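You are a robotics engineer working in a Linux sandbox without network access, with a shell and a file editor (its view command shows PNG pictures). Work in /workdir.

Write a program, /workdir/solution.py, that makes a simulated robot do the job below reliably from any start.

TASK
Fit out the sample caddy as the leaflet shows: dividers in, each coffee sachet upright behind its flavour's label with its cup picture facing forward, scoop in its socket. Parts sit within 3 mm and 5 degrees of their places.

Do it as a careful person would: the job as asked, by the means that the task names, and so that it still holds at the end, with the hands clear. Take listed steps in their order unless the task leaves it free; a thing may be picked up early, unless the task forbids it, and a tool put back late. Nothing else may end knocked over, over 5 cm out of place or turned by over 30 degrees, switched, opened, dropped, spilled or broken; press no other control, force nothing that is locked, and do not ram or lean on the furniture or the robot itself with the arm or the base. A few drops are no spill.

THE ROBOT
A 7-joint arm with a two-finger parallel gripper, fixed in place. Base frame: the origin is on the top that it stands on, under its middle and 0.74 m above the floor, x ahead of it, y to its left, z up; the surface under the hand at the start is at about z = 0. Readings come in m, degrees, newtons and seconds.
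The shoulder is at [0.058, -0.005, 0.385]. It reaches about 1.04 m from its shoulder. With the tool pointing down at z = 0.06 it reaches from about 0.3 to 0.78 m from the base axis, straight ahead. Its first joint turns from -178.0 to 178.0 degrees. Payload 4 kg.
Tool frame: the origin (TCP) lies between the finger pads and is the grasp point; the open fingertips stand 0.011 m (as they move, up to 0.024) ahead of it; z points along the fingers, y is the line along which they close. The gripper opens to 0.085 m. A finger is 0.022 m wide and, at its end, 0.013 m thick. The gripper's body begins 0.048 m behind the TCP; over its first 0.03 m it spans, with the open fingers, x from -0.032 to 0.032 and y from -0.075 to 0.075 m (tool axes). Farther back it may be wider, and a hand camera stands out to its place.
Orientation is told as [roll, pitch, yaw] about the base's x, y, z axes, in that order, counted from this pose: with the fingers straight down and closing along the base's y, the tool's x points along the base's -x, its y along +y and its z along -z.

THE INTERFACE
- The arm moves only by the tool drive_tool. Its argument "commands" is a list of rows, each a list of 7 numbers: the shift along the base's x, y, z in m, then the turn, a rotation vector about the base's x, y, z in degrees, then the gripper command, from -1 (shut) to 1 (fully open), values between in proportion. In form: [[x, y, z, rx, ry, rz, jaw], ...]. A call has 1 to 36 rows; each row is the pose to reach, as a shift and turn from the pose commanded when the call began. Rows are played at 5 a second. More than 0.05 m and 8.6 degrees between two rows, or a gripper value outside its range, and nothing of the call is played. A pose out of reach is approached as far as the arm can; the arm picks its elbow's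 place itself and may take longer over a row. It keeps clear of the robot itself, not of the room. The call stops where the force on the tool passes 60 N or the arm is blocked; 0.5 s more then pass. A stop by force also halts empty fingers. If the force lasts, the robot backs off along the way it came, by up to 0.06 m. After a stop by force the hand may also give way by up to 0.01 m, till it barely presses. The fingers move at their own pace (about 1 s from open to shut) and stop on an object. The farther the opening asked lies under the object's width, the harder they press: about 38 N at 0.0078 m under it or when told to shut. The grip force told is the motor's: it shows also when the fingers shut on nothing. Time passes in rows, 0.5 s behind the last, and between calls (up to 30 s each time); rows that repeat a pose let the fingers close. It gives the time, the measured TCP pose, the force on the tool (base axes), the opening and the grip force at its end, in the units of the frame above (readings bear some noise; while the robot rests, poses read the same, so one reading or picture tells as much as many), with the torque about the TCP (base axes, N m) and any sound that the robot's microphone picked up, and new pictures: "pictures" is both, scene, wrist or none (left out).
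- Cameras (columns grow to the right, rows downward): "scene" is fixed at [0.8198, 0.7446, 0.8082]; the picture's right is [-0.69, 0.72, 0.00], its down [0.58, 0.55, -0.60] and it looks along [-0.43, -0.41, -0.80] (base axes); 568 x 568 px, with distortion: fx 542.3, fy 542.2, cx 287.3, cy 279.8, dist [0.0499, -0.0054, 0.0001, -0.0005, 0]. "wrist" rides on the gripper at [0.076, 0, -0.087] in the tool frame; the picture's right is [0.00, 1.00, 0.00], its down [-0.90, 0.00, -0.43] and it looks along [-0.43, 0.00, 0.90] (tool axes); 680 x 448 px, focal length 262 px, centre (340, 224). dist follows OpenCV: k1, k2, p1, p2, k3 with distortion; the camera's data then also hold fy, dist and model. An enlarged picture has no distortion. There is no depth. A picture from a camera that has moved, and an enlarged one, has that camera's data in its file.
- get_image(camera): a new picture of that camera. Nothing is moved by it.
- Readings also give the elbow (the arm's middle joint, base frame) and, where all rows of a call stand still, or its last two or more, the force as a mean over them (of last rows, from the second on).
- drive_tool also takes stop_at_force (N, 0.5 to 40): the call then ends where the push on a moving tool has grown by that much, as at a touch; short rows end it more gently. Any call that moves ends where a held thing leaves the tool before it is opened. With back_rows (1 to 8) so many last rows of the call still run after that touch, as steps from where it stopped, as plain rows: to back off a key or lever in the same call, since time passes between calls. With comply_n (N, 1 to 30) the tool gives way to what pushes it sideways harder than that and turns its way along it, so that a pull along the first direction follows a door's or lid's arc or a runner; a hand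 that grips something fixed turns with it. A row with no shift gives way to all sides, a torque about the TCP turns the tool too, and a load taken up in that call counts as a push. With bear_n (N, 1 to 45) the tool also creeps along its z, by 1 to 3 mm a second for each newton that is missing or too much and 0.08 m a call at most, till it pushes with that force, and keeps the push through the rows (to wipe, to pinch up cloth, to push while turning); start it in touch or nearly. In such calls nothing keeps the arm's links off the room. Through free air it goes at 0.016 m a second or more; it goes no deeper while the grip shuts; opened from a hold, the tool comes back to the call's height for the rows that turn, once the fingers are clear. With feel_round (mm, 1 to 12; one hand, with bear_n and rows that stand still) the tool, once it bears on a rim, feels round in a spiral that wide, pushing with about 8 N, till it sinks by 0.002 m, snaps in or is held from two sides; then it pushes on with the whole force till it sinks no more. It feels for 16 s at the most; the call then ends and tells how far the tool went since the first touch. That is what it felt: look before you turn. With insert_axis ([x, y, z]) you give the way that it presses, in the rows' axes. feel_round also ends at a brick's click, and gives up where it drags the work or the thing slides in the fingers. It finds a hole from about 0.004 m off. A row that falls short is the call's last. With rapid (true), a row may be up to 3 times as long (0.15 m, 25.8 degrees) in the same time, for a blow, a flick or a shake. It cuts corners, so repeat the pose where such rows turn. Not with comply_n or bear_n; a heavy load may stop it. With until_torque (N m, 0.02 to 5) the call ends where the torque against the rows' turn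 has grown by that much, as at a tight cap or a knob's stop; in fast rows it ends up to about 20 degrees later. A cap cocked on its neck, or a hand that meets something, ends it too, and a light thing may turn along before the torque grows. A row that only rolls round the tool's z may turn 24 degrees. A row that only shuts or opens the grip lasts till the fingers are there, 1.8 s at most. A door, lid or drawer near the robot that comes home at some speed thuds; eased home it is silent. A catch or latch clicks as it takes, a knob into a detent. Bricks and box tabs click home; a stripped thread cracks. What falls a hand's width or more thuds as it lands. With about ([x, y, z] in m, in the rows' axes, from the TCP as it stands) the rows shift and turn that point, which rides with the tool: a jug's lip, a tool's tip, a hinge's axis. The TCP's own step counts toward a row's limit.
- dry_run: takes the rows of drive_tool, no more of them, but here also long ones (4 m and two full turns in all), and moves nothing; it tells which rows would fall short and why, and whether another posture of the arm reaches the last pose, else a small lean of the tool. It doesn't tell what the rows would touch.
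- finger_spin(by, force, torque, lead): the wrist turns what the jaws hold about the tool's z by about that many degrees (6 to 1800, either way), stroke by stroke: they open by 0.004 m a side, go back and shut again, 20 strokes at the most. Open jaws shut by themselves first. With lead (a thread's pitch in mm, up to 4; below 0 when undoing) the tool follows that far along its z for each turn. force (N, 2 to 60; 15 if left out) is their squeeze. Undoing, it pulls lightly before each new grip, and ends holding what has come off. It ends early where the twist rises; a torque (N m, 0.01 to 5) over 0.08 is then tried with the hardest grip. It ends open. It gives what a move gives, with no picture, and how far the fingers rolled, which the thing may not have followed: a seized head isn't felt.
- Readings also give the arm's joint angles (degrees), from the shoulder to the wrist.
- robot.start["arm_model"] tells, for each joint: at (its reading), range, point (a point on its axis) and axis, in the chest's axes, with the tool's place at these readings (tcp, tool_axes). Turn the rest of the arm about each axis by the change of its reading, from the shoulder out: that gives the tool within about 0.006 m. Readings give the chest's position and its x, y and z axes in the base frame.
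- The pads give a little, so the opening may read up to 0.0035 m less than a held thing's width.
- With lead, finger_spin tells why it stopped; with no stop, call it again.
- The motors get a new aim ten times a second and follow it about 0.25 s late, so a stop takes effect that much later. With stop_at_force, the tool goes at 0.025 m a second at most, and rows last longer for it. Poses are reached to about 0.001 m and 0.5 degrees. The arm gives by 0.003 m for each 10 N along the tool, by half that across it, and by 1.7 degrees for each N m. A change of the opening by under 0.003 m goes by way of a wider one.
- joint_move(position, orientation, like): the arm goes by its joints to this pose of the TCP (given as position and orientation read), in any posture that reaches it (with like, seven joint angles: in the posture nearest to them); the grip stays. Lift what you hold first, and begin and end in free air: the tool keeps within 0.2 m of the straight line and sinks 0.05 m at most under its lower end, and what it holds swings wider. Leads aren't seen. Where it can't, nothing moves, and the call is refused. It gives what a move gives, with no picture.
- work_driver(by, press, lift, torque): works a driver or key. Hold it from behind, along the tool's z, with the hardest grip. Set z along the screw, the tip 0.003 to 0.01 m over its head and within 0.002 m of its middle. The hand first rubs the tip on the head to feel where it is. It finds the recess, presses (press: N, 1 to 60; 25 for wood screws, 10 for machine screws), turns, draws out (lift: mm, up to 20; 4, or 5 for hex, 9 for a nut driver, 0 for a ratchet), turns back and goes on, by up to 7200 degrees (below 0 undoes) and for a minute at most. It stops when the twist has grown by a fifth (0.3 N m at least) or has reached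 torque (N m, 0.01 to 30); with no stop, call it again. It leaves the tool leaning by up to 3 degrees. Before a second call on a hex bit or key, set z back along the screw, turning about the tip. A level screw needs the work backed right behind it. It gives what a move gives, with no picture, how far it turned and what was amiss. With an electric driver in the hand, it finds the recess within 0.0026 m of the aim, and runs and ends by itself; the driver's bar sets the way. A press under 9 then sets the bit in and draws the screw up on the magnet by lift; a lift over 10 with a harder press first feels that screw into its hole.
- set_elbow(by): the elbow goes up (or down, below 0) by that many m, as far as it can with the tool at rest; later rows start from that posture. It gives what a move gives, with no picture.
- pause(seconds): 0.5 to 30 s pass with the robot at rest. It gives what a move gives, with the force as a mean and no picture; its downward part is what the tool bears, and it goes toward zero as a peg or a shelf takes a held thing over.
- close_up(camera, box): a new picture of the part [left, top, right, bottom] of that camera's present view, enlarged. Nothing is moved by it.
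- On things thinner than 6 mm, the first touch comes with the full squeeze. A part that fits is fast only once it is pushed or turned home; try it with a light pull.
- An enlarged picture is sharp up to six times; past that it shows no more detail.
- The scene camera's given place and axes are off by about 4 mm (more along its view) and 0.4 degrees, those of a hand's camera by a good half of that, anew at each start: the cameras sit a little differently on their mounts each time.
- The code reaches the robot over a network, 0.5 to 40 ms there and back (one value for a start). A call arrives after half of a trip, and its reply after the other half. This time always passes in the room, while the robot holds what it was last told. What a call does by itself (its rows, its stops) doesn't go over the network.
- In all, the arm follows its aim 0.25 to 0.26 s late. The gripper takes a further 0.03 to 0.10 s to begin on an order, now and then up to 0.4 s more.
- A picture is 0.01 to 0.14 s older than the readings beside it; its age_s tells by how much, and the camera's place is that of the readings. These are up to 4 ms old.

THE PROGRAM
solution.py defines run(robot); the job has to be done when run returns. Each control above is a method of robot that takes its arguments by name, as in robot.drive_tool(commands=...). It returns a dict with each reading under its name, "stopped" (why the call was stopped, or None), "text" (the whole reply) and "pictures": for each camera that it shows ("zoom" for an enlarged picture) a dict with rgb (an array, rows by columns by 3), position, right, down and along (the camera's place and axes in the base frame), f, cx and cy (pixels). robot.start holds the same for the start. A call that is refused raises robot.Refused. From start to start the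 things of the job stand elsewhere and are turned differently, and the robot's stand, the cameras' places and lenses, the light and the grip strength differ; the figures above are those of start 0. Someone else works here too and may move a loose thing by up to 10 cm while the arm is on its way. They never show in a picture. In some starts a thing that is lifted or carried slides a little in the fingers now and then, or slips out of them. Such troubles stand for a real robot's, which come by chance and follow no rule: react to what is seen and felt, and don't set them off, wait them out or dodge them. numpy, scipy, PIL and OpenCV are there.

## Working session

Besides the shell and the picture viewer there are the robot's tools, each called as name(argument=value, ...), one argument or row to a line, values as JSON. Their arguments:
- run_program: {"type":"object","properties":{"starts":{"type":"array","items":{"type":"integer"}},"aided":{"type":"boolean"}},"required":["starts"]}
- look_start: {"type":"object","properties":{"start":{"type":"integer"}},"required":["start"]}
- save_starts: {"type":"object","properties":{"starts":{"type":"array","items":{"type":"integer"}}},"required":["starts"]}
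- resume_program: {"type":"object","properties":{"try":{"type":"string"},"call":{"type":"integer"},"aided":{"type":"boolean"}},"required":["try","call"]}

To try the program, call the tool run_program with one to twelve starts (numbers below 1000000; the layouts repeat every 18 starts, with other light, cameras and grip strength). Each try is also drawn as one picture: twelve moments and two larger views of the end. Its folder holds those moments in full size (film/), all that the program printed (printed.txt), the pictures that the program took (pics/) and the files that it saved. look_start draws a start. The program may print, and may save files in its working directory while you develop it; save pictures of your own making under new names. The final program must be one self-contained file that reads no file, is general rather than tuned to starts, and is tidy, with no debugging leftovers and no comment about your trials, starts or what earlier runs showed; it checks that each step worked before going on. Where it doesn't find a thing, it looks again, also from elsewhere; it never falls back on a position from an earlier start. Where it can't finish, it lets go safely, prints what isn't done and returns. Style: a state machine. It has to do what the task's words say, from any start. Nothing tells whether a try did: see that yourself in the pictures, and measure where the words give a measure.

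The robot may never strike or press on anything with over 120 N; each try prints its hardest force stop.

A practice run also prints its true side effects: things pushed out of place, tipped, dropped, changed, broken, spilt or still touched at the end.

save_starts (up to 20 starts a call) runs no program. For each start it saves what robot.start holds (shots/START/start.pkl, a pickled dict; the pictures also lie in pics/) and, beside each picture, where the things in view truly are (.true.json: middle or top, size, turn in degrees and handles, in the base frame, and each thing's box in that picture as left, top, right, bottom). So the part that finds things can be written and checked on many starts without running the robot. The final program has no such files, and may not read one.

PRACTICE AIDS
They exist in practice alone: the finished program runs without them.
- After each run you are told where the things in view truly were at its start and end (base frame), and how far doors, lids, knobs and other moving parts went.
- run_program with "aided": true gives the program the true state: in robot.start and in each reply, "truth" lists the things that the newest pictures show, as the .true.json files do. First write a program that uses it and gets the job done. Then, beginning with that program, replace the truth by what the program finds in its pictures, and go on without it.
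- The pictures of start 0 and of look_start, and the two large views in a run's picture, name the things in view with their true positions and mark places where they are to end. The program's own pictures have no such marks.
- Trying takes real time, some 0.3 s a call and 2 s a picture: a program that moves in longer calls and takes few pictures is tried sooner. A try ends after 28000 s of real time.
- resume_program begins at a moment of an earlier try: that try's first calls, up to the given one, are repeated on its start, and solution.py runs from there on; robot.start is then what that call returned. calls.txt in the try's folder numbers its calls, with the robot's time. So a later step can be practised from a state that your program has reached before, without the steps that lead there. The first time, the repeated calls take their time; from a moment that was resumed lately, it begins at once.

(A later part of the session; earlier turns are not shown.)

```bash
cd /workdir && ls && wc -l src/*.py && cat runs/015_start11/log.txt | head -300
```

```text
__pycache__
base.py
build.sh
calib0.py
dev.py
dev.sh
ex3.py
ex4.py
ex5.py
ex6.py
ex7.py
ex8.py
explore1.py
explore2.py
lay.py
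m_motion.py
mont.py
montage.py
mount0.npy
par.sh
pics
runs
shots
solution.py
src
src_v1
start0
t_board.py
t_board2.py
t_find.py
t_kin.py
t_stock.py
tools.py
z_dev.py
   88 src/a_geo.py
  108 src/c_view.py
   80 src/d_match.py
  146 src/e_arm.py
  147 src/f_shapes.py
  192 src/g_find.py
  177 src/h_plan.py
  356 src/i_task.py
 1294 total
LOCATE>SURVEY #0 t0 cpu2
SURVEY>MEASURE #17 t21 cpu1
MEASURE>TAKE_STOCK #23 t35 cpu5 [ -5.7 -75.4   0.   -0.1   0. ] [-0.  -1.5 -0.9] [-2.5  0.5  0.5]
TAKE_STOCK>CHOOSE #23 t35 cpu29 |van [214, 54, 0, 0, 0] 1.8 |van [-205, 0, 0, 0, 0] 1.8 |cho [215, -1, 0, 180, 0] 1.5 |lon [0, 115, 0, 0, 0] 1.3 |lon [0, 65, 0, 0, 0] 1.2 |van [215, -111, 0, 1, 0] 1.1 |cho [-205, 55, 0, 0, 0] 1.0 |sco [296, -104, 5, -168, 89] 1.0 |sho [-306, 70, 0, -91, 0] 1.0 |med [214, -56, 0, 0, 0] 0.9 |sho [-305, -70, 0, -90, 0] 0.8 |med [-205, -55, 0, 179, 0] 0.8 |cho [-206, -110, 0, -1, 0] 0.7 |med [-204, 110, 0, -1, 0] 0.5
CHOOSE>AIM #23 t35 cpu0 long divider back grooves
AIM>GRASP #25 t68 cpu1 [ 0.7 64.7  0.  -0.3  0. ] moved [ 1.2  0.1 -0.2] true-est [-0.7 -0.9  0. ] 0.1 0 lean 0 cost 2
GRASP>CARRY #29 t77 cpu0 w 4.1 [ 70.  52.  13.  96. -18.  34.  43.]
CARRY>INSERT #31 t80 cpu0 w 4.1 [ 58.  50.  16.  79. -15.  54.  51.]
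      low [ 0.5  0.6 40.4] 
      low [ 1.4 -0.3 40. ] 
      low [ 2.8 -0.9 42.8] 
      low [-0.7  0.7 41.2] 
      low [0.6 0.5 0.2] 
INSERT>RELEASE #49 t112 cpu0
RELEASE>CHECK #51 t114 cpu0
CHECK>CHOOSE #53 t118 cpu0 true-est [0.3 0.3 0. ] -0.1 0
CHOOSE>AIM #53 t118 cpu0 long divider front grooves
AIM>GRASP #55 t120 cpu1 [  0.5 114.7   0.   -0.1   0. ] moved [0.8 0.1 0. ] true-est [-0.3 -0.9  0. ] -0.1 0 lean 0 cost 2
GRASP>CARRY #59 t129 cpu0 w 4.0 [ 73.  50.   9. 100. -13.  30.  34.]
CARRY>INSERT #61 t132 cpu0 w 4.0 [ 54.  50.  11.  75. -10.  55.  48.]
      low [-0.2  0.1 -0.1] 
INSERT>RELEASE #67 t142 cpu0
RELEASE>CHECK #69 t144 cpu0
CHECK>CHOOSE #71 t148 cpu0 true-est [0.2 0.3 0. ] -0.1 0
CHOOSE>AIM #71 t148 cpu0 short divider left slots
AIM>GRASP #73 t152 cpu0 [-305.    70.7   -0.   -90.2    0. ] moved [-0.5  0.8  0.8] true-est [0.9 0.1 0. ] 0.0 0 lean 21 cost 13
GRASP>CARRY #77 t162 cpu0 w 3.9 [ 34.  49.  17. 122. -35.  37.  13.]
CARRY>INSERT #79 t166 cpu0 w 3.9 [ 48.  59.  22.  62. -31.  81. -23.]
      low [ 0.2 -0.5 14.5] 
INSERT>RELEASE #84 t174 cpu0
RELEASE>PRESS #86 t176 cpu0
PRESS>CHECK #89 t181 cpu0
CHECK>CHOOSE #91 t184 cpu0 true-est [-0.6 -0.3  0. ] -0.1 1
CHOOSE>AIM #91 t184 cpu0 short divider right slots
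AIM>GRASP #93 t190 cpu1 [-305.9  -69.9    0.   -90.4    0. ] moved [-0.2 -0.5 -0.2] true-est [0.2 0.5 0. ] 0.2 0 lean 15 cost 14
GRASP>CARRY #97 t198 cpu0 w 4.1 [ 30.  52.  20. 102. -28.  46.   8.]
CARRY>INSERT #99 t202 cpu0 w 4.1 [ 54.  62.  22.  53. -29.  80. -33.]
      low [ 1.1 -0.8 14.5] 
INSERT>RELEASE #104 t210 cpu0
RELEASE>PRESS #106 t212 cpu0
PRESS>CHECK #109 t217 cpu0
CHECK>CHOOSE #111 t220 cpu0 true-est [-0.8 -0.3  0. ] -1.1 0
CHOOSE>AIM #111 t220 cpu0 medium roast sachet back row
AIM>GRASP #113 t224 cpu1 [-205.6  -54.8    0.   179.8    0. ] moved [ 0.5 -0.2  0.9] true-est [-0.2  0.7  0. ] 0.0 0 lean 3 cost 8
GRASP>CARRY #117 t232 cpu0 w 2.4 [ 39.  42.   6. 109.  -2.  31.  57.]
CARRY>INSERT #120 t240 cpu0 w 2.4 [ 75.  45.  52.  96. -44.  59. -98.]
      low [0.2 1.  0.1] 
INSERT>RELEASE #126 t250 cpu0
RELEASE>CHECK #128 t252 cpu0
CHECK>CHOOSE #130 t255 cpu0 true-est [0.3 1.5 0. ] -0.1 0
CHOOSE>AIM #130 t255 cpu0 chocolate sachet back row
AIM>GRASP #132 t257 cpu1 [-205.7 -110.2    0.     0.1    0. ] moved [ 0.1 -0.4  1. ] true-est [ 0.2 -0.2  0. ] -0.3 0 lean 0 cost 3
GRASP>CARRY #136 t264 cpu0 w 2.5 [ 58.  52.  46. 103. -50.  48. -77.]
CARRY>INSERT #138 t269 cpu0 w 2.5 [  78.   53.   53.   80.  -43.   69. -110.]
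      low [-0.6  1.8 44.7] 
      low [-0.3  0.   0.1] 
INSERT>RELEASE #147 t284 cpu0
RELEASE>CHECK #149 t286 cpu0
CHECK>CHOOSE #151 t289 cpu0 true-est [0.3 0.3 0. ] -0.1 0
CHOOSE>AIM #151 t289 cpu0 vanilla nut sachet back row
AIM>GRASP #153 t291 cpu0 [214.9  53.2   0.    0.1   0. ] moved [ 0.6 -1.  -0.2] true-est [ 0.1 -0.1  0. ] -0.3 0 lean 6 cost 5
GRASP>CARRY #157 t299 cpu0 w 2.5 [ 73.  65.  12.  51. -14.  60.  29.]
CARRY>INSERT #159 t303 cpu0 w 2.5 [ 59.  48.  10.  71. -13.  57.  44.]
      low [-1.1  1.5 -0.7] 
INSERT>RELEASE #165 t313 cpu0
RELEASE>CHECK #167 t316 cpu0
CHECK>CHOOSE #169 t318 cpu0 true-est [-0.7  1.1  0. ] -0.1 0
CHOOSE>AIM #169 t318 cpu0 medium roast sachet middle row
AIM>GRASP #171 t321 cpu0 [-205.5  109.7    0.    -0.     0. ] moved [-1.8 -0.5  0.6] true-est [ 0.7 -0.1  0. ] -0.2 0 lean 12 cost 12
GRASP>CARRY #175 t330 cpu0 w 2.3 [ 68.  38.  14. 124.  -4.  29.  38.]
CARRY>INSERT #177 t334 cpu0 w 2.3 [58. 46. 17. 77. -4. 66. 47.]
      low [-0.6  1.3  0. ] 
INSERT>RELEASE #183 t344 cpu0
RELEASE>CHECK #185 t346 cpu0
CHECK>CHOOSE #187 t349 cpu0 true-est [0.3 1.5 0. ] -0.1 0
CHOOSE>AIM #187 t349 cpu0 chocolate sachet middle row
AIM>GRASP #189 t352 cpu1 [-205.1   54.9    0.     0.1    0. ] moved [-0.3 -0.  -0.3] true-est [ 0.1 -0.4  0. ] -0.3 0 lean 9 cost 10
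GRASP>CARRY #193 t360 cpu0 w 2.5 [ 59.  38.  14. 121.  -5.  28.  47.]
CARRY>INSERT #195 t364 cpu0 w 2.5 [59. 52. 15. 65. -6. 72. 43.]
      low [-1.6  0.6  0.1] 
INSERT>RELEASE #201 t374 cpu0
RELEASE>CHECK #203 t376 cpu0
CHECK>CHOOSE #205 t379 cpu0 true-est [-0.7  0.3  0. ] 0.9 0
CHOOSE>AIM #205 t379 cpu0 vanilla nut sachet middle row
AIM>GRASP #207 t382 cpu1 [-205.6   -0.4    0.    -0.     0. ] moved [-0.1 -0.2 -0.1] true-est [ 0.4 -0.1  0. ] -0.2 0 lean 6 cost 9
GRASP>CARRY #211 t390 cpu0 w 2.4 [ 49.  40.  11. 115.  -5.  29.  54.]
CARRY>INSERT #213 t395 cpu0 w 2.4 [60. 59. 13. 48. -7. 79. 38.]
      low [-0.5 -0.2 -0.2] 
INSERT>RELEASE #219 t404 cpu0
RELEASE>CHECK #221 t407 cpu0
CHECK>CHOOSE #223 t410 cpu0 true-est [0.3 0.1 0. ] -0.1 0
CHOOSE>AIM #223 t410 cpu0 medium roast sachet front row
AIM>GRASP #225 t412 cpu0 [214.6 -56.2   0.   -0.1   0. ] moved [ 0.1  0.1 -0.4] true-est [ 0.  -0.7  0. ] -0.0 0 lean 15 cost 15
GRASP>CARRY #229 t419 cpu0 w 2.2 [ 59.  67.   4.  48. -14.  53.  39.]
CARRY>INSERT #231 t424 cpu0 w 2.2 [ 34.  37.   0.  95. -19.  41.  70.]
      low [-0.3 -1.5  0. ] 
INSERT>RELEASE #237 t433 cpu0
RELEASE>CHECK #239 t435 cpu0
CHECK>CHOOSE #241 t439 cpu0 true-est [ 0.2 -1.5  0. ] 0.9 0
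CHOOSE>AIM #241 t439 cpu0 chocolate sachet front row
AIM>GRASP #243 t442 cpu1 [216.   -1.    0.  179.6   0. ] moved [-1.2  0.  -0.1] true-est [1.2 0.9 0. ] 0.2 0 lean 9 cost 22
GRASP>CARRY #247 t449 cpu0 w 2.5 [64. 67.  2. 46. -8. 59. 30.]
CARRY>INSERT #250 t458 cpu0 w 2.5 [  67.   58.   43.   59.  -29.   79. -122.]
      low [ 1.1  0.2 -0.2] 
INSERT>RELEASE #256 t468 cpu0
RELEASE>CHECK #258 t470 cpu0
CHECK>CHOOSE #260 t473 cpu0 true-est [2.2 0.3 0. ] -0.1 0
CHOOSE>AIM #260 t473 cpu0 vanilla nut sachet front row
AIM>GRASP #262 t477 cpu0 [ 213.7 -111.5    0.    -0.5    0. ] moved [-1.4 -0.7 -1.7] true-est [ 0.7 -0.4  0. ] 0.3 0 lean 21 cost 17
GRASP>CARRY #266 t484 cpu0 w 2.4 [50. 69. -9. 47. -6. 48. 42.]
CARRY>INSERT #268 t488 cpu0 w 2.4 [ 38.  47. -12.  78. -10.  41.  52.]
      low [0.3 0.7 0.4] 
INSERT>RELEASE #274 t498 cpu0
RELEASE>CHECK #276 t500 cpu0
CHECK>CHOOSE #278 t503 cpu0 true-est [1.2 1.1 0. ] -0.1 0
CHOOSE>SURVEY #278 t503 cpu0 scoop socket
SURVEY>MEASURE #295 t520 cpu1
MEASURE>TAKE_STOCK #301 t535 cpu5 [ -6.3 -74.8   0.    0.1   0. ] [-0.  -1.5 -0.9] [-2.5  0.5  0.5]
TAKE_STOCK>CHOOSE #301 t535 cpu7 |sco [296, -103, 5, -168, 89] 1.2
CHOOSE>AIM #301 t535 cpu19 scoop socket detour [-54.5  49.    5.   89.9  89.2]
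AIM>GRASP #303 t566 cpu22 [ 295.1 -103.1    5.  -168.4   89.2] moved [0.8 0.  0. ] true-est [-0.6  0.3 -0.5] 0.3 90 lean 22 cost 244
GRASP>SURVEY #309 t599 cpu0 w 50.1 [ 74.  70.   9.  52.   2.  39. -32.]
SURVEY>MEASURE #326 t620 cpu2
MEASURE>TAKE_STOCK #332 t635 cpu7 [ -6.  -75.    0.    0.1   0. ] [-0.  -1.5 -0.9] [-2.5  0.5  0.5]
TAKE_STOCK>CHOOSE #332 t635 cpu9 |sco [292, -110, 5, -175, 89] 1.1
CHOOSE>AIM #332 t635 cpu12 scoop socket detour [-54.5  48.9   5.   89.9  89.2]
AIM>GRASP #335 t664 cpu14 [ 291.8 -110.2    5.  -175.3   89.2] moved [ 0.3  0.  -0. ] true-est [-0.5  0.2 -0.2] 0.2 90 lean 29 cost 259
GRASP>CARRY #339 t687 cpu0 w 35.2 [ 68.  77. -15.  50.  53.  39. 109.]
    ! drive_tool 340 stopped in row 3: the held thing left the tool; the commanded pose is now the measured one None  [ 67.3  73.7 -16.4  51.   52.   41.1 110.2]
CARRY>SURVEY #342 t691 cpu0 w 10.1 [ 68.  68. -16.  57.  52.  41. 108.]
    ! drive_tool 349 stopped in row 10: the arm was blocked (arm near the robot's body); the commanded pose is now the measured one None  [  86.4   22.9   -2.2  126.5   50.    39.7 -125.8]
    ! drive_tool 351 stopped in row 1: the arm was blocked (arm near the robot's body); the commanded pose is now the measured one None  [  86.4   22.9   -2.2  126.4   49.9   39.7 -125.7]
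SURVEY>MEASURE #360 t718 cpu2
MEASURE>TAKE_STOCK #366 t732 cpu5 [ -6.4 -75.2   0.    0.2   0. ] [-0.  -1.5 -0.9] [-2.5  0.5  0.5]
TAKE_STOCK>CHOOSE #366 t732 cpu8 |sco [275, -110, 5, 175, 89] 1.1
CHOOSE>AIM #366 t732 cpu9 scoop socket detour [-54.5  39.1   5.   90.   89.2]
AIM>GRASP #368 t754 cpu8 [ 274.6 -110.3    5.   174.2   89.2] moved [0.6 0.  0. ] true-est [-1.3  0.2 -0.1] 0.8 90 lean 29 cost 270
GRASP>CARRY #373 t773 cpu0 w 34.0 [ 64.  78. -27.  50.  67.  44. 103.]
    ! drive_tool 374 stopped in row 3: the held thing left the tool; the commanded pose is now the measured one None  [ 63.1  74.6 -28.3  51.7  65.4  46.  104.7]
CARRY>SURVEY #376 t777 cpu0 w 10.0 [ 63.  69. -28.  58.  65.  47. 102.]
SURVEY>MEASURE #393 t798 cpu2
MEASURE>TAKE_STOCK #399 t812 cpu6 [ -6.3 -74.9   0.    0.1   0. ] [-0.  -1.5 -0.9] [-2.5  0.5  0.5]
TAKE_STOCK>CHOOSE #399 t812 cpu8 |sco [270, -113, 5, -5, 86] 0.7
CHOOSE>SURVEY #399 t812 cpu0 scoop socket detour [-54.1  39.7   5.   89.9  89.2]
SURVEY>MEASURE #416 t841 cpu2
MEASURE>TAKE_STOCK #422 t857 cpu7 [ -6.6 -75.2   0.    0.1   0. ] [-0.  -1.5 -0.9] [-2.5  0.5  0.5]
TAKE_STOCK>CHOOSE #422 t857 cpu9 |sco [269, -111, 5, 174, 89] 1.2
CHOOSE>AIM #422 t857 cpu11 scoop socket detour [-54.5  48.9   5.   89.9  89.2]
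AIM>GRASP #424 t882 cpu13 [ 270.3 -110.9    5.   174.6   89.2] moved [-1. -0.  0.] true-est [ 0.1  0.3 -0.3] -0.6 90 lean 22 cost 258
GRASP>CARRY #428 t900 cpu0 w 34.5 [ 72.  78.   5.  40.  12.  45. -45.]
CARRY>INSERT #430 t907 cpu0 w 34.5 [  85.   61.   25.   75.   -3.   58. -118.]
      low [-0.2  0.5  1.1] 
INSERT>RELEASE #435 t915 cpu0
RELEASE>CHOOSE #437 t918 cpu0
CHOOSE>AIM #437 t918 cpu2 scoop socket detour [130.4 -74.9   6.  -14.9   0. ]
AIM>GRASP #439 t922 cpu3 [-54.6  47.7   5.   90.9  89.2] moved [-1.2 -0.  -0. ] true-est [-0.2  0.2  0.6] -0.9 90 lean 29 cost 127
GRASP>CARRY #443 t934 cpu0 w 9.8 [ 62.  75. -13.  55.  23.  80.  12.]
CARRY>INSERT #446 t943 cpu0 w 9.8 [  93.   76.   30.   56.   34.   64. -116.]
      low [ 1.  -0.1 -0.5] 
INSERT>RELEASE #452 t952 cpu0
RELEASE>CHOOSE #454 t955 cpu0
CHOOSE>AIM #454 t955 cpu0 scoop socket
AIM>GRASP #456 t958 cpu1 [132.4 -73.5   6.  -23.3   0. ] moved [ 1.6  1.9 -8.4] true-est [-0.8 -1.5  0.5] 9.2 0 lean 3 cost 4
GRASP>CARRY #460 t966 cpu0 w 17.8 [ 51.  67. -17.  50.  18.  62.   1.]
CARRY>INSERT #462 t969 cpu0 w 17.8 [ 49.  63. -23.  46.  20.  72.  25.]
      low [ 0.8 -0.6 18. ] 
INSERT>RELEASE #467 t977 cpu0
RELEASE>CHECK #469 t979 cpu0
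CHECK>CHOOSE #471 t981 cpu0 true-est [2.  0.  0.5] -2.2 0
CHOOSE>LEAVE #471 t981 cpu0
LEAVE>DONE #472 t982 cpu0
```

```bash
cd /workdir && cat src/i_task.py
```

```text
# ---------------------------------------------------------------------------- the job

class State(Enum):
    LOCATE = auto()         # find the board
    SURVEY = auto()         # look over the whole board
    MEASURE = auto()        # measure the caddy and read its labels
    TAKE_STOCK = auto()     # find the parts that aren't in yet
    CHOOSE = auto()         # pick the next step and a part for it
    AIM = auto()            # look at that part closely
    GRASP = auto()
    CARRY = auto()
    INSERT = auto()
    RELEASE = auto()
    PRESS = auto()          # press a divider home
    CHECK = auto()          # see that the part sits where it should
    PUT_BACK = auto()
    LEAVE = auto()
    DONE = auto()


SURVEY_EYES = ((-320, 70), (-320, -110), (-130, -140), (130, -140), (320, -110), (320, 70), (130, 120), (-130, 120))
NUDGES = ((0, 0), (0, 0), (1.6, 0), (-1.6, 0), (0, 1.3), (0, -1.3), (1.5, 1.5), (-1.5, -1.5), (-1.5, 1.5), (1.5, -1.5),
          (4, 0), (-4, 0), (0, 3), (0, -3))
MAX_SURVEYS, MAX_TRIES = 16, 12


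class Fitter:
    """The state machine. Each state is a method that returns the next state."""

    def __init__(self, robot):
        self.robot, self.arm = robot, Arm(robot)
        self.board = self.mat = self.caddy = self.job = self.plan = None
        self.hold = None            # the tool's pose in the frame of the held part
        self.mount, self.gain = np.eye(4), np.ones(3)
        self.jobs, self.loose, self.racks, self.views = [], [], [], []
        self.surveys, self.fresh = 0, False

    def run(self):
        state = State.LOCATE
        while state is not State.DONE:
            try:
                state = getattr(self, state.name.lower())()
            except self.robot.Refused:
                state = State.DONE if state is State.LEAVE else State.LEAVE
        if not self.jobs:
            print("Not done: the caddy and its labels weren't found.")
        for job in self.jobs:
            if not job.done:
                print(f"Not done: {job.kind.name} in the {job.where}.")

    # ---- helpers

    def seated(self):
        return [Part(job.kind, self.caddy @ job.seat) for job in self.jobs if job.done]

    def room(self, without=None):
        parts = [part for part in self.loose + self.seated() if part is not without]
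        return Room(self.board, self.mat, self.caddy, parts)

    def in_caddy(self, T):
        return distance_to(CADDY_SOLID, self.caddy, spot(T)) < 0

    def holding(self):
        return self.hold is not None and self.arm.width > 0.3 * self.plan.width

    def travel(self, goal):
        """Go to a tool pose over whatever is in the way."""
        arm, points = self.arm, hand_points(max(self.arm.opening, self.arm.width))
        if self.hold is not None:
            points = np.vstack([points, apply(inverse(self.hold), self.plan.part.kind.body)])
        if arm.follow(journey(arm, self.room(), goal, points)) and arm.joints[5] > 0:
            return True
        if arm.stopped:
            return False
        return arm.unwind(goal) and arm.follow(journey(arm, self.room(), goal, points))

    def picture(self):
        view = self.arm.picture()
        view.place(self.mount)
        view.balance(self.gain)
        return view

    def look(self, eyes, subject, **options):
        self.travel(viewpoint(self.arm, self.room(), eyes, subject, **options))
        return self.picture()

    def look_at(self, kind, T, sides):
        """A picture from a little in front of a part (-1) or behind it (1)."""
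        top = apply(T, grid([-kind.length / 2, kind.length / 2], [0], [kind.height]))
        subject = top if upright(T) else np.vstack([top, top - kind.height * T[:3, 2]])
        height = 115 + max(kind.length, 70) / 2
        aside = unit(np.cross(Z, T[:3, 0] + 1e-6 * X))
        return self.look([subject.mean(axis=0) + height * (Z + 0.3 * side * aside) for side in sides], subject)

    def rim_views(self, views, parts=()):
        """The views without the parts that may hide the caddy's rim."""
        lumps = [lump for part in [*self.seated(), *parts] if part.kind.height > RIM + 10 for lump in part.lumps()]
        return [view.without(lump + 0.1 * (lump - lump.mean(axis=0)) for lump in lumps) for view in views]

    def caddy_in(self, view, parts=()):
        """The caddy's pose as this picture has it: the arm's readings drift a little from place to place."""
        caddy, _, agreeing = fit_rim(self.caddy, self.mount, self.rim_views([view], parts), False)
        return caddy if agreeing > 25 and norm(spot(caddy) - spot(self.caddy)) < 5 else self.caddy

    def back_off(self, by=35):
        self.arm.move(self.arm.pose @ pose(-by * Z), 15)

    def let_go(self):
        """Open the fingers a little and draw them back."""
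        self.hold = None
        self.arm.grip(min(max(self.arm.opening, self.arm.width + 10), 85))
        self.back_off(40)

    # ---- finding

    def locate(self):
        views = [View(self.robot.start["pictures"]["scene"])]
        for bearing in (45, 0, 90, -45, None):
            self.board = find_board(views)
            if self.board is not None or bearing is None:
                break
            self.arm.shift((380 - self.arm.at[2]) * Z)
            self.arm.move(tool_pose(spot(turned(Z, bearing), (480, 0, 380)), bearing, -20))
            views += [View(self.robot.get_image(camera="scene")["pictures"]["scene"]), self.picture()]
        return State.LEAVE if self.board is None else State.SURVEY

    def survey(self):
        self.surveys += 1
        if self.surveys > MAX_SURVEYS:
            return State.LEAVE
        self.arm.shift(max(200 - self.arm.at[2], 0) * Z)
        self.arm.opening = 85
        stops = np.array(SURVEY_EYES) * (1, 0.9, 0.8)[(self.surveys - 1) % 3]
        first = norm(apply(self.board, np.column_stack([stops, np.full(len(stops), 300)])) - self.arm.at).argmin()
        self.views = [self.look([spot(self.board, (x, y, 335))], [spot(self.board, (0.85 * x, 0.25 * y, 60))])
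                      for x, y in np.roll(stops, -first, axis=0)]
        return State.MEASURE

    def measure(self):
        self.gain = colour_gain(self.views, board_places(self.board, 10, -20))
        for view in self.views:
            view.balance(self.gain)
        self.board = refine(BOARD_LOOK, self.board, self.views, (10, 10, 0, 0, 0, 1), (12, 6, 3))
        caddy = find_caddy(self.board, self.views)
        if caddy is None:
            board = None if self.jobs else find_board(self.views)
            self.board = self.board if board is None else board
            return State.SURVEY
        if not self.jobs:
            self.board = self.board @ turned(Z, 180 * (self.board[:3, 1] @ caddy[:3, 1] < 0))
        self.caddy, yaw = caddy, heading(caddy[:3, 0])
        rim = apply(caddy, grid([-100, 100], [0], [RIM]))
        self.views += [self.look([spot(caddy, eye)], rim, yaws=yaw + np.array(turns)) for eye, turns in (
            ((-20, 0, 270), [0]), ((0, -130, 255), [-90, 90]), ((20, 0, 270), [180]))]
        self.caddy, self.mount, agreeing = fit_rim(caddy, self.mount, self.rim_views(self.views), not self.jobs)
        for view in self.views:
            view.place(self.mount)
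        if not self.jobs:
            labels = read_labels(self.caddy, self.views[-2:-1])
            if labels is None or agreeing < 150:
                return State.SURVEY
            self.jobs = leaflet_steps(labels)
        return State.TAKE_STOCK

    def take_stock(self):
        wanted = Counter(job.kind for job in self.jobs if not job.done)
        self.loose = find_loose(wanted, self.board, self.caddy, self.views)
        self.mat = open_mat(self.board, self.views, [part for part in self.loose if not upright(part.pose)])
        self.fresh = True
        return State.CHOOSE

    # ---- planning

    def stands(self, part, room):
        """Where a part can be stood for a new grip."""
        if part.kind is SCOOP:
            return self.caddy @ pose(SOCKET) @ turned(Z, np.arange(0, 360, 15))
        if part.kind.reversible:
            vacant = [rack.pose @ turned(Z, turn) for rack in self.racks for turn in (0, 180) if rack.kind is part.kind
                      and not any(overlap(rack, other) for other in self.loose if other is not part)]
            return np.reshape(vacant, (-1, 4, 4))
        return room.places_for(self.arm, part.kind, np.eye(4))

    def beds(self, part, room):
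        """Where a lying part can be laid with space around it."""
        return room.places_for(self.arm, part.kind, max(part.kind.rests(False), key=lambda T: T[2] @ part.pose[2]))

    def way(self, part, room, detours):
        """The first move of the best way to the present job's seat, or None. On a detour a part is
        stood up for a new grip, or first laid where there is space for that."""
        kind, standing = part.kind, upright(part.pose)
        if standing:
            seats = self.caddy @ self.job.seat @ turned(Z, [0, 180] if kind.reversible else [0])
            for plan in plans(self.arm, room, part, pinches(kind), seats):
                return replace(plan, final=True)
        for stand in (True, False)[:min(detours, 2 - standing)]:
            targets = self.stands(part, room) if stand else self.beds(part, room)
            for grasps in grips(part, stand):
                ways = (replace(plan, cost=plan.cost + onward.cost + 100)
                        for plan in plans(self.arm, room, part, grasps, targets)
                        if (onward := self.way(Part(kind, plan.target), room, 1 - stand)))
                if best := min(islice(ways, 8), key=lambda plan: plan.cost, default=None):
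                    return best
        return None

    def choose(self):
        """Detours need the mat as it is now, so they are planned only on a fresh survey."""
        self.job = next((job for job in self.jobs if not job.done and job.tries < MAX_TRIES), None)
        if self.job is None:
            return State.LEAVE
        parts = [part for part in self.loose if part.kind is self.job.kind]
        for detours in (0, 2)[:1 + self.fresh]:
            ways = [plan for part in parts if (plan := self.way(part, self.room(part), detours))]
            if ways:
                self.plan = min(ways, key=lambda plan: plan.cost)
                self.job.tries += 1
                return State.AIM
        self.job.tries += 4 * self.fresh
        return State.SURVEY

    def aim(self):
        part = self.plan.part
        self.arm.opening = self.plan.opening
        views = []
        for sides in ((-1, 1), (1, -1)):
            views.append(self.look_at(part.kind, part.pose, sides))
            found = settle(part.kind, part.pose, views, 2)
            if quality(part.kind, found, views) > 0.4:
                part.pose = found
                self.plan = self.way(part, self.room(part), 2)
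                return State.GRASP if self.plan else State.CHOOSE
        return State.SURVEY

    # ---- handling

    def grasp(self):
        arm, plan = self.arm, self.plan
        tool = plan.part.pose @ plan.grasp
        arm.opening = plan.opening
        if not self.travel(tool @ pose(-35 * Z)):
            return State.SURVEY
        for back, step in ((8, 10), (0, 3)):
            if not arm.move(tool @ pose(-back * Z), step, stop_at_force=3):
                break
        if norm(arm.at - spot(tool)) > 5:
            self.back_off()
            return State.SURVEY
        error = inverse(tool) @ arm.pose
        arm.grip(0)
        if not max(0.3 * plan.width, plan.width - 5) < arm.width < plan.width + 4:
            arm.opening = plan.opening
            self.let_go()
            return State.SURVEY
        self.hold = plan.grasp @ pose(spot(error) * [1, 0, 1], turn_of(error) * Y)
        self.loose.remove(plan.part)
        if upright(plan.part.pose) and not self.in_caddy(plan.part.pose):
            self.racks.append(plan.part)
        return State.CARRY

    def mouth(self):
        """How high the held part's foot is above its target when it enters the caddy or a rack."""
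        if not self.in_caddy(self.plan.target):
            return RACK
        return (SOCKET_TOP if self.job.kind is SCOOP else RIM) - FLOOR

    def carry(self):
        self.arm.shift(40 * Z, 20)
        above = moved(self.plan.target, (self.mouth() + 40) * Z) @ self.hold
        arrived = self.holding() and self.travel(above)
        if not self.holding():
            self.let_go()
            return State.SURVEY
        return State.INSERT if arrived else State.PUT_BACK

    def height(self):
        """How high the held part is above its target."""
        return (self.arm.pose @ inverse(self.hold))[2, 3] - self.plan.target[2, 3]

    def lower(self, target, *legs):
        """Lower the held part in legs of (height, step), each aimed anew. False if it touches on the way."""
        return all(self.arm.move(moved(target, height * Z) @ self.hold, step, stop_at_force=3) for height, step in legs)

    def insert(self):
        target, mouth = self.plan.target, self.mouth()
        self.lower(target, (mouth + 27, 8))
        if self.in_caddy(target):
            view = self.picture()
            if caddy_gone(self.caddy, self.rim_views([view])):
                return State.PUT_BACK
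            target = self.caddy_in(view) @ inverse(self.caddy) @ target
        for nudge in NUDGES:
            self.lower(target @ pose((*nudge, 0)), (mouth + 18, 8), (mouth - 8, 2), (12, 8), (-4, 3))
            if not self.holding():
                self.let_go()
                return State.CHECK if self.plan.final else State.SURVEY
            if self.height() < mouth - 14:
                return State.RELEASE
            self.arm.shift(max(mouth + 22 - self.height(), 5) * Z, 8)
        return State.PUT_BACK

    def release(self):
        plan, proud = self.plan, self.height() > 3
        self.let_go()
        if plan.final:
            return State.PRESS if proud and plan.part.kind.reversible else State.CHECK
        self.loose.append(Part(plan.part.kind, plan.target))
        return State.SURVEY if plan.target is plan.part.pose else State.CHOOSE

    def press(self):
        """Press with the shut fingertips, which also tells whether the divider is home. If not, take it out."""
        arm, kind, seat = self.arm, self.job.kind, self.plan.target
        arm.grip(0)
        tool = seat @ self.plan.grasp
        tool = moved(tool, (spot(seat)[2] + kind.height - apply(tool, hand_points(0))[:, 2].min()) * Z)
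        arm.move(moved(tool, -4 * Z), 5, stop_at_force=6)
        proud = arm.at[2] - tool[2, 3]
        arm.shift(25 * Z, 15)
        if proud > 4:
            part = Part(kind, moved(seat, proud * Z))
            for self.plan in plans(arm, self.room(), part, pinches(kind), self.stands(part, self.room())):
                self.loose.append(part)
                return State.GRASP
        return State.CHECK

    def check(self):
        job, seat = self.job, self.caddy @ self.job.seat
        self.arm.opening = 24
        for side in (-1, -1.6, 1):
            view = self.look_at(job.kind, seat, [side])
            if sits(job.kind, self.caddy_in(view, [Part(job.kind, seat)]) @ job.seat, [view]):
                job.done, self.fresh = True, False
                return State.CHOOSE
        return State.SURVEY

    def put_back(self):
        """Bring the held part back to where it came from; if that fails too, set it down where it is."""
        plan = self.plan
        if plan.target is not plan.part.pose:
            plan.target, plan.final = plan.part.pose, False
            return State.CARRY
        self.set_down()
        return State.SURVEY

    def set_down(self):
        self.arm.shift((BOARD_TOP - self.arm.at[2]) * Z, 8, stop_at_force=3)
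        self.let_go()

    def leave(self):
        if self.holding():
            self.set_down()
        self.arm.shift(max(260 - self.arm.at[2], 0) * Z)
        return State.DONE


def run(robot):
    Fitter(robot).run()
```

```bash
cd /workdir && cat src/a_geo.py src/c_view.py src/d_match.py src/e_arm.py
```

```text
"""Fit out the sample caddy: dividers, sachets behind their labels, scoop.

Lengths are in mm and angles in degrees. A pose is a 4 x 4 matrix in the base frame.
The frame of a part has its origin in the middle of its foot, x along it, y from its
front to its back and z up.
"""
from collections import Counter
from copy import copy
from dataclasses import dataclass, replace
from enum import Enum, auto
from itertools import islice

import cv2
import numpy as np
from scipy.ndimage import gaussian_filter1d
from scipy.optimize import least_squares
from scipy.spatial.transform import Rotation

# ---------------------------------------------------------------------------- geometry

X, Y, Z = np.eye(3)


def pose(at=(0, 0, 0), turn=(0, 0, 0)):
    """Poses from positions and rotation vectors; both may be stacked."""
    at, turn = np.broadcast_arrays(np.asarray(at, float), np.asarray(turn, float))
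    T = np.zeros(at.shape[:-1] + (4, 4))
    R = Rotation.from_rotvec(np.radians(turn.reshape(-1, 3))).as_matrix()
    T[..., :3, :3], T[..., :3, 3], T[..., 3, 3] = R.reshape(at.shape + (3,)), at, 1
    return T


def turned(axis, angle):
    return pose(turn=np.multiply.outer(angle, axis))


def inverse(T):
    return np.linalg.inv(T)


def apply(T, points):
    return np.asarray(points, float) @ np.swapaxes(T[..., :3, :3], -1, -2) + T[..., None, :3, 3]


def spot(T, point=(0, 0, 0)):
    return T[..., :3, :3] @ np.asarray(point, float) + T[..., :3, 3]


def turn_of(T):
    return Rotation.from_matrix(T[..., :3, :3]).as_rotvec(degrees=True)


def norm(v):
    return np.linalg.norm(v, axis=-1)


def unit(v):
    return v / np.maximum(norm(v), 1e-9)[..., None]


def dot(a, b):
    return (a * b).sum(-1)


def wrap(angle, period=360):
    return (angle + period / 2) % period - period / 2


def heading(v):
    return np.degrees(np.arctan2(v[..., 1], v[..., 0]))


def angle_about(axis, a, b):
    return np.degrees(np.arctan2(dot(axis, np.cross(a, b)), dot(a, b) - dot(a, axis) * dot(b, axis)))


def angle_between(a, b):
    return np.degrees(np.arccos(np.clip(dot(unit(a), unit(b)), -1, 1)))


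def grid(*axes):
    return np.stack(np.meshgrid(*axes, indexing="ij"), -1).reshape(-1, len(axes)).astype(float)


def span(low, high, step):
    return np.linspace(low, high, int(np.ceil(abs(high - low) / step)) + 1)


# ---------------------------------------------------------------------------- pictures

MAT, WOOD, PAPER, ORANGE, BROWN, BLUE, LIT = range(7)
MAT_COLOUR = np.array([96.0, 124.0, 100.0])     # every picture is balanced to this


def ramp(value, zero, one):
    return np.clip((value - zero) / (one - zero), 0, 1)


def chroma(rgb):
    """How red and how yellow the pixels are, whatever their brightness."""
    red, green, blue = np.moveaxis(np.log(rgb + 8), -1, 0)
    return red - green, green - blue


def tones(rgb):
    """For each material, how much each pixel looks like it (1) or like the bare mat instead (below 0)."""
    red, yellow = chroma(rgb)
    light = rgb[..., 0]
    mat = ramp(red, -0.06, -0.16) * ramp(yellow, 0.02, 0.14) * ramp(yellow, 0.55, 0.4)
    ruddy = ramp(red, 0.02, 0.11) * ramp(red - yellow / 2, 0.01, 0.09) * ramp(light, 200, 150) * ramp(yellow, 0.7, 0.55)
    dusky = ramp(red, -0.06, 0.04) * ramp(light, 135, 95) * ramp(yellow, 0.08, 0.16) * ramp(yellow, 0.46, 0.36)
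    materials = [ramp(red, 0.02, 0.12) * ramp(yellow, 0.1, 0.2) * ramp(yellow, 0.85, 0.7),
                 ramp(red, -0.12, -0.04) * ramp(red, 0.15, 0.08) * ramp(yellow, 0.52, 0.38) * ramp(light, 90, 140),
                 ramp(red, 0.22, 0.34) * ramp(yellow, 0.52, 0.78),
                 np.maximum(ruddy, dusky),
                 ramp(red, -0.05, -0.2) * ramp(yellow, 0.1, -0.08),
                 ramp(light, 60, 260)]
    return np.stack([mat] + [material - 0.6 * mat for material in materials]).astype(np.float32)


class View:
    """A picture with the place of the camera that took it."""

    def __init__(self, picture):
        self.rgb = cv2.GaussianBlur(picture["rgb"].astype(np.float32), (0, 0), 0.6)
        axes = np.column_stack([picture[name] for name in ("right", "down", "along")])
        self.told = pose(1000 * np.asarray(picture["position"]), turn_of(axes))
        self.focal = picture["f"], picture.get("fy", picture["f"])
        self.centre = picture["cx"] - 0.5, picture["cy"] - 0.5
        self.lens = picture.get("dist")
        self.place(np.eye(4))
        self.balance(np.ones(3))
        self.blind = np.zeros(self.rgb.shape[:2], np.uint8)
        self.blind[[0, -1]] = 1

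    def without(self, lumps):
        """The same view, blind where these convex lumps are."""
        view = copy(self)
        view.blind, view.maps = self.blind.copy(), {}
        for corners in lumps:
            outline = np.stack(self.pixels(corners)[:2], -1)
            cv2.fillConvexPoly(view.blind, cv2.convexHull(outline.astype(np.int32)), 1)
        return view

    def place(self, mount):
        """Correct the camera's pose by the error of its mount."""
        self.pose = self.told @ mount
        self.eye = spot(self.pose)

    def balance(self, gain):
        self.gain, self.maps = gain.astype(np.float32), {}

    def project(self, local):
        depth = np.maximum(local[..., 2], 1)
        x, y = local[..., 0] / depth, local[..., 1] / depth
        if self.lens is not None:
            square = np.minimum(x * x + y * y, 1)
            bulge = 1 + square * (self.lens[0] + square * (self.lens[1] + square * self.lens[4]))
            x, y = x * bulge, y * bulge
        return self.centre[0] + self.focal[0] * x, self.centre[1] + self.focal[1] * y, depth

    def pixels(self, points):
        return self.project((points - self.eye) @ self.pose[:3, :3])

    def colours(self, u, v):
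        """Balanced colours at these pixels; NaN where nothing of the room is seen."""
        return lookup(np.where(self.blind[..., None], np.nan, self.rgb * self.gain), u, v)

    def likeness(self, tone, u, v, blur=0):
        """How much these pixels look like the given materials; NaN where nothing is seen."""
        level = int(np.round(np.log2(max(blur, 0.5)))) + 1
        if 0 not in self.maps:
            self.tones = tones(self.rgb * self.gain)
        for k in {0, level} - set(self.maps):
            maps = [cv2.GaussianBlur(m, (0, 0), 2 ** (k - 1)) if k else m for m in self.tones]
            self.maps[k] = np.vstack(np.where(self.blind, np.nan, maps))
        height = len(self.rgb)
        return lookup(self.maps[level], u, np.clip(v, 0, height - 1) + height * tone)


def lookup(image, u, v):
    """The image's values between its pixels."""
    size = u.size + -u.size % 1000
    maps = [np.resize(np.clip(w, -9, 9999).astype(np.float32), size).reshape(-1, 1000) for w in (u, v)]
    values = cv2.remap(image, *maps, cv2.INTER_LINEAR, borderValue=(np.nan,) * 3)
    return values.reshape(size, -1)[:u.size].reshape(u.shape + image.shape[2:])


def colour_gain(views, points, reddest=-0.08):
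    """The factors that give the mat, seen at some of these points, its true colour."""
    seen = np.vstack([view.colours(*view.pixels(points)[:2]) / view.gain for view in views])
    red, yellow = chroma(seen)
    green = (red < reddest) & (yellow > 0) & (yellow < 0.5)
    return MAT_COLOUR / np.median(seen[green], axis=0) if green.sum() > 50 else np.ones(3)


# ---------------------------------------------------------------------------- matching

RANDOM = np.random.default_rng(0)


def marks(tone, at, out=(0, 0, 0), face=(0, 0, 0), depth=9, telling=False):
    """Rows that describe a thing's look: points of one material. Where out is given, the
    material ends that way, and lasts for depth the other way. Where face is given, the
    point shows only from that side. The points of each material have to match as a group,
    and so do the telling points."""
    at = np.atleast_2d(at)
    return np.column_stack([np.broadcast_to(v, (len(at), n)) for v, n in
                            ((at, 3), (out, 3), (face, 3), (depth, 1), (tone, 1), (-1 if telling else tone, 1))]).astype(np.float32)


def evidence(look, poses, views, scale):
    """Per pose: how well the materials match, how clear their edges are, and how many views show it.
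    Views count the more the more steeply they look down, as less is hidden from them."""
    at, out, face, depth, tone = look[:, :3], look[:, 3:6], look[:, 6:9], look[:, 9:10], look[:, 10]
    edge = out.any(axis=1)
    points = np.vstack([at - out * np.minimum(scale, depth), (at + out * scale)[edge]])
    tone = np.concatenate([tone, tone[edge]])
    steep = np.array([unit(view.eye - spot(poses))[:, 2] ** 4 for view in views], np.float32)
    groups = (look[:, 11:] == np.unique(look[:, 11])).astype(np.float32)
    match, shown = np.zeros((2, len(poses), groups.shape[1]))
    contrast, edges = np.zeros((2, len(poses)))
    for view, worth in zip(views, ramp(steep / steep.max(axis=0), 0.2, 1)):
        if not worth.any():
            continue
        local = (inverse(view.pose) @ poses[worth > 0]).astype(np.float32)
        u, v, distance = view.project(points @ local[:, :3, :3].transpose(0, 2, 1) + local[:, None, :3, 3])
        like = view.likeness(tone, u, v, 0.5 * scale * view.focal[0] / max(distance[:, 0].mean(), 80))
        eye = -((local[:, None, :3, 3] @ local[:, :3, :3])[:, 0] + at.mean(axis=0))
        weight = np.where(face.any(axis=1), ramp(unit(eye) @ face.T, 0.08, 0.25), 1) * worth[worth > 0, None]
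        inside = like[:, :len(look)]
        step = inside[:, edge] - like[:, len(look):]
        match[worth > 0] += np.nan_to_num(inside * weight) @ groups
        shown[worth > 0] += (np.isfinite(inside) * weight) @ groups
        contrast[worth > 0] += np.nansum(step * weight[:, edge], axis=1)
        edges[worth > 0] += np.sum(np.isfinite(step) * weight[:, edge], axis=1)
    match = np.prod(np.maximum((match + 0.05) / (shown + 0.1), 0.01), axis=1) ** (1 / groups.shape[1])
    return match, contrast / (edges + 1e-6), shown.sum(axis=1) / len(look)


def score(look, poses, views, scale, least=0):
    """How well the pictures bear out each of the poses; 0 where they show less of the look than least."""
    batches = np.array_split(poses, 1 + len(poses) * len(look) // 300000)
    match, contrast, shown = np.hstack([evidence(look, batch, views, scale) for batch in batches])
    if look[:, 3:6].any():
        match = match ** 2 * (contrast + 0.03)
    return match * shown / (shown + 0.3) * (shown >= least)


def refine(look, start, views, spread, scales):
    """The best pose near start. spread tells how far to search along and about the thing's axes."""
    pivot, reach = look[:, :3].mean(axis=0), np.array(spread, float)
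    mean, cover = np.zeros(6), np.diag(reach ** 2)

    def posed(steps):
        return start @ pose(pivot + steps[..., :3], steps[..., 3:]) @ pose(-pivot)

    for scale in scales:
        for _ in range(3):
            steps = RANDOM.multivariate_normal(mean, cover, 40 * np.count_nonzero(reach))
            steps[0] = mean
            best = steps[np.argsort(-score(look, posed(steps), views, scale))[:len(steps) // 8]]
            cover = (best - mean).T @ (best - mean) / len(best) + np.diag((reach * scale / 60) ** 2)
            mean = best.mean(axis=0)
    return posed(mean)


def peaks(poses, values, apart, count):
    """The best poses, no two of them nearer than apart."""
    found, values = [], values.copy()
    while len(found) < count and values.max(initial=0) > 0:
        found.append(poses[values.argmax()])
        values[norm(spot(poses) - spot(found[-1])) < apart] = 0
    return np.reshape(found, (-1, 4, 4))


# ---------------------------------------------------------------------------- the arm

DOWN = np.diag([1.0, -1.0, -1.0, 1.0])
CAMERA = pose((76, 0, -87)) @ turned(Y, -25.4) @ turned(Z, 90)      # in the tool's frame


def tool_pose(at, yaw, lean=0):
    return pose(at) @ turned(Z, yaw) @ turned(Y, lean) @ DOWN


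def moved(T, shift):
    return pose(shift) @ T


def yaw_and_tilt(T):
    """An orientation as a turn about the vertical and then a tilt (a rotation vector)."""
    tilt = unit(np.cross(-Z, T[:3, 2])) * angle_between(-Z, T[:3, 2])
    return heading((pose(turn=-tilt) @ T)[:3, 0]), tilt


def tip_reach(opening):
    """How far the fingertips stand ahead of the TCP."""
    return 24 - 13 * (opening / 85) ** 2.6


def hand_outline(opening):
    """Convex lumps that cover what the wrist camera sees of the hand."""
    half, tip = opening / 2, tip_reach(opening)
    lumps = [grid([-8, 19], [-110, 110], [-60, -33])]
    for side in (-1, 1):
        pad = grid([-12, 12], [side * (half - 1), side * (half + 14)], [tip - 40, tip + 1])
        knuckle = grid([-14, 16], [side * (half - 1), side * (half + 34)], [tip - 70, tip - 46])
        lumps += [pad, knuckle]
    return lumps


class Arm:
    """Moves the tool and keeps the last readings."""

    def __init__(self, robot):
        self.robot, self.opening = robot, 85.0
        model = robot.start["arm_model"]
        joints = 1000 * np.array(model["point"])
        self.shoulder = 1000 * np.array(robot.start["chest position"]) + [*joints[0, :2], joints[1, 2]]
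        self.upper, self.fore = norm(joints[3] - joints[1]), norm(joints[5] - joints[3])
        self.hand = norm(1000 * np.array(model["tcp"]) - joints[5])
        self.note(robot.start)

    def note(self, reply):
        turn = Rotation.from_euler("xyz", reply["orientation"], degrees=True).as_rotvec(degrees=True)
        self.pose = pose(1000 * np.array(reply["position"]), turn) @ turned(Y, 180)
        self.at, self.width = spot(self.pose), 1000 * reply["width"]
        self.force = np.array(reply.get("mean force", reply["force"]))
        self.joints = np.array(reply["joint angles"])
        self.stopped, self.fell_short = reply["stopped"], "out of reach" in reply["text"]
        _, _, side, up = self.arm_plane(self.pose)
        elbow = 1000 * np.array(reply["elbow"]) - self.shoulder
        self.swivel = np.arctan2(elbow @ side, elbow @ up)

    def arm_plane(self, T):
        reach = spot(T, (0, 0, -self.hand)) - self.shoulder
        side = unit(np.cross(Z, reach))
        return norm(reach), unit(reach), side, np.cross(unit(reach), side)

    def posture(self, T, swivel):
        """The wrist's distance from the shoulder and the last three joint angles at tool poses."""
        reach, ahead, side, up = self.arm_plane(T)
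        along = (self.upper ** 2 - self.fore ** 2 + reach ** 2) / (2 * reach)
        across = np.sqrt(np.maximum(self.upper ** 2 - along ** 2, 1))
        elbow = ahead * along[..., None] + (up * np.cos(swivel) + side * np.sin(swivel)) * across[..., None]
        fore, tool = unit(ahead * reach[..., None] - elbow), T[..., :3, 2]
        bend = unit(np.cross(fore, tool))
        return (reach, -angle_about(fore, unit(np.cross(elbow, fore)), bend), angle_between(fore, tool),
                wrap(180 - angle_about(tool, bend, T[..., :3, 1])))

    def strain(self, T):
        """0 for easy tool poses, growing to 1 at the arm's limits."""
        strains = []
        for swivel in (0, self.swivel):
            reach, twist, bend, roll = self.posture(T, swivel)
            strains += [(reach - 690) / 32, (310 - reach) / 55, (abs(twist) - 60) / 50,
                        (28 - bend) / 18, (bend - 98) / 16, (abs(roll) - 145) / 25]
        return np.maximum(np.max(strains, axis=0), 0)

    def route(self, start, goal, step=40):
        """Poses along the straight line, turning the way round that the wrist allows."""
        (yaw, tilt), (end_yaw, end_tilt) = yaw_and_tilt(start), yaw_and_tilt(goal)
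        short = wrap(end_yaw - yaw)
        routes = []
        for turn in (short, short - np.copysign(360, short))[:1 + int(abs(short) > 12)]:
            count = max(norm(spot(goal) - spot(start)) / step, (abs(turn) + norm(end_tilt - tilt)) / 7.5, 1)
            part = np.linspace(0, 1, int(np.ceil(count)) + 1)[1:, None]
            routes.append(pose(spot(start) + part * (spot(goal) - spot(start)), tilt + part * (end_tilt - tilt))
                          @ turned(Z, yaw + part[:, 0] * turn) @ DOWN)
        return min(routes, key=lambda poses: len(poses) + 100 * self.jam(start, poses))

    def jam(self, start, poses):
        """Whether the last joint would have to pass its stop on the way."""
        roll = self.posture(np.concatenate([[start], poses]), self.swivel)[3]
        return bool(np.any(abs(np.diff(roll)) > 180))

    def drive(self, start, poses, **options):
        jaw = np.clip(self.opening / 42.5 - 1, -1, 1)
        rows = [[*(spot(T) - spot(start)) / 1000, *turn_of(T @ inverse(start)), jaw] for T in poses]
        self.note(self.robot.drive_tool(commands=np.array(rows).tolist(), **options))
        return not (self.stopped or self.fell_short)

    def follow(self, poses, **options):
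        """Go through the poses; False if the arm was stopped or fell short."""
        start, poses = self.pose, [*poses, poses[-1]]
        for batch in np.array_split(np.array(poses), 1 + (len(poses) - 1) // 22):
            if not self.drive(start, batch, **options):
                return False
            start = batch[-1]
        return True

    def move(self, goal, step=40, **options):
        return self.follow(self.route(self.pose, goal, step), **options)

    def shift(self, by, step=40, **options):
        return self.move(moved(self.pose, by), step, **options)

    def unwind(self, goal):
        """Rise, and go by the joints to an easy posture high above the goal."""
        self.shift(max(340 - self.at[2], 0) * Z)
        above = tool_pose((*spot(goal)[:2], 340), yaw_and_tilt(goal)[0], 0)
        outward = (spot(above) - self.shoulder) * [1, 1, 0]
        above = moved(above, unit(outward) * (np.clip(norm(outward), 380, 600) - norm(outward)))
        angles = Rotation.from_matrix((above @ turned(Y, 180))[:3, :3]).as_euler("xyz", degrees=True)
        like = [heading(outward), 30, 0, 90, 0, 60, self.posture(above, 0)[3]]
        try:
            self.note(self.robot.joint_move(position=(spot(above) / 1000).tolist(), orientation=angles.tolist(),
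                                            like=np.array(like).tolist()))
        except self.robot.Refused:
            return False
        return not self.stopped

    def grip(self, opening):
        self.opening = opening
        self.drive(self.pose, [self.pose] * 2)

    def picture(self):
        picture = self.robot.get_image(camera="wrist")["pictures"]["wrist"]
        return View(picture).without(apply(self.pose, lump) for lump in hand_outline(self.width))
```

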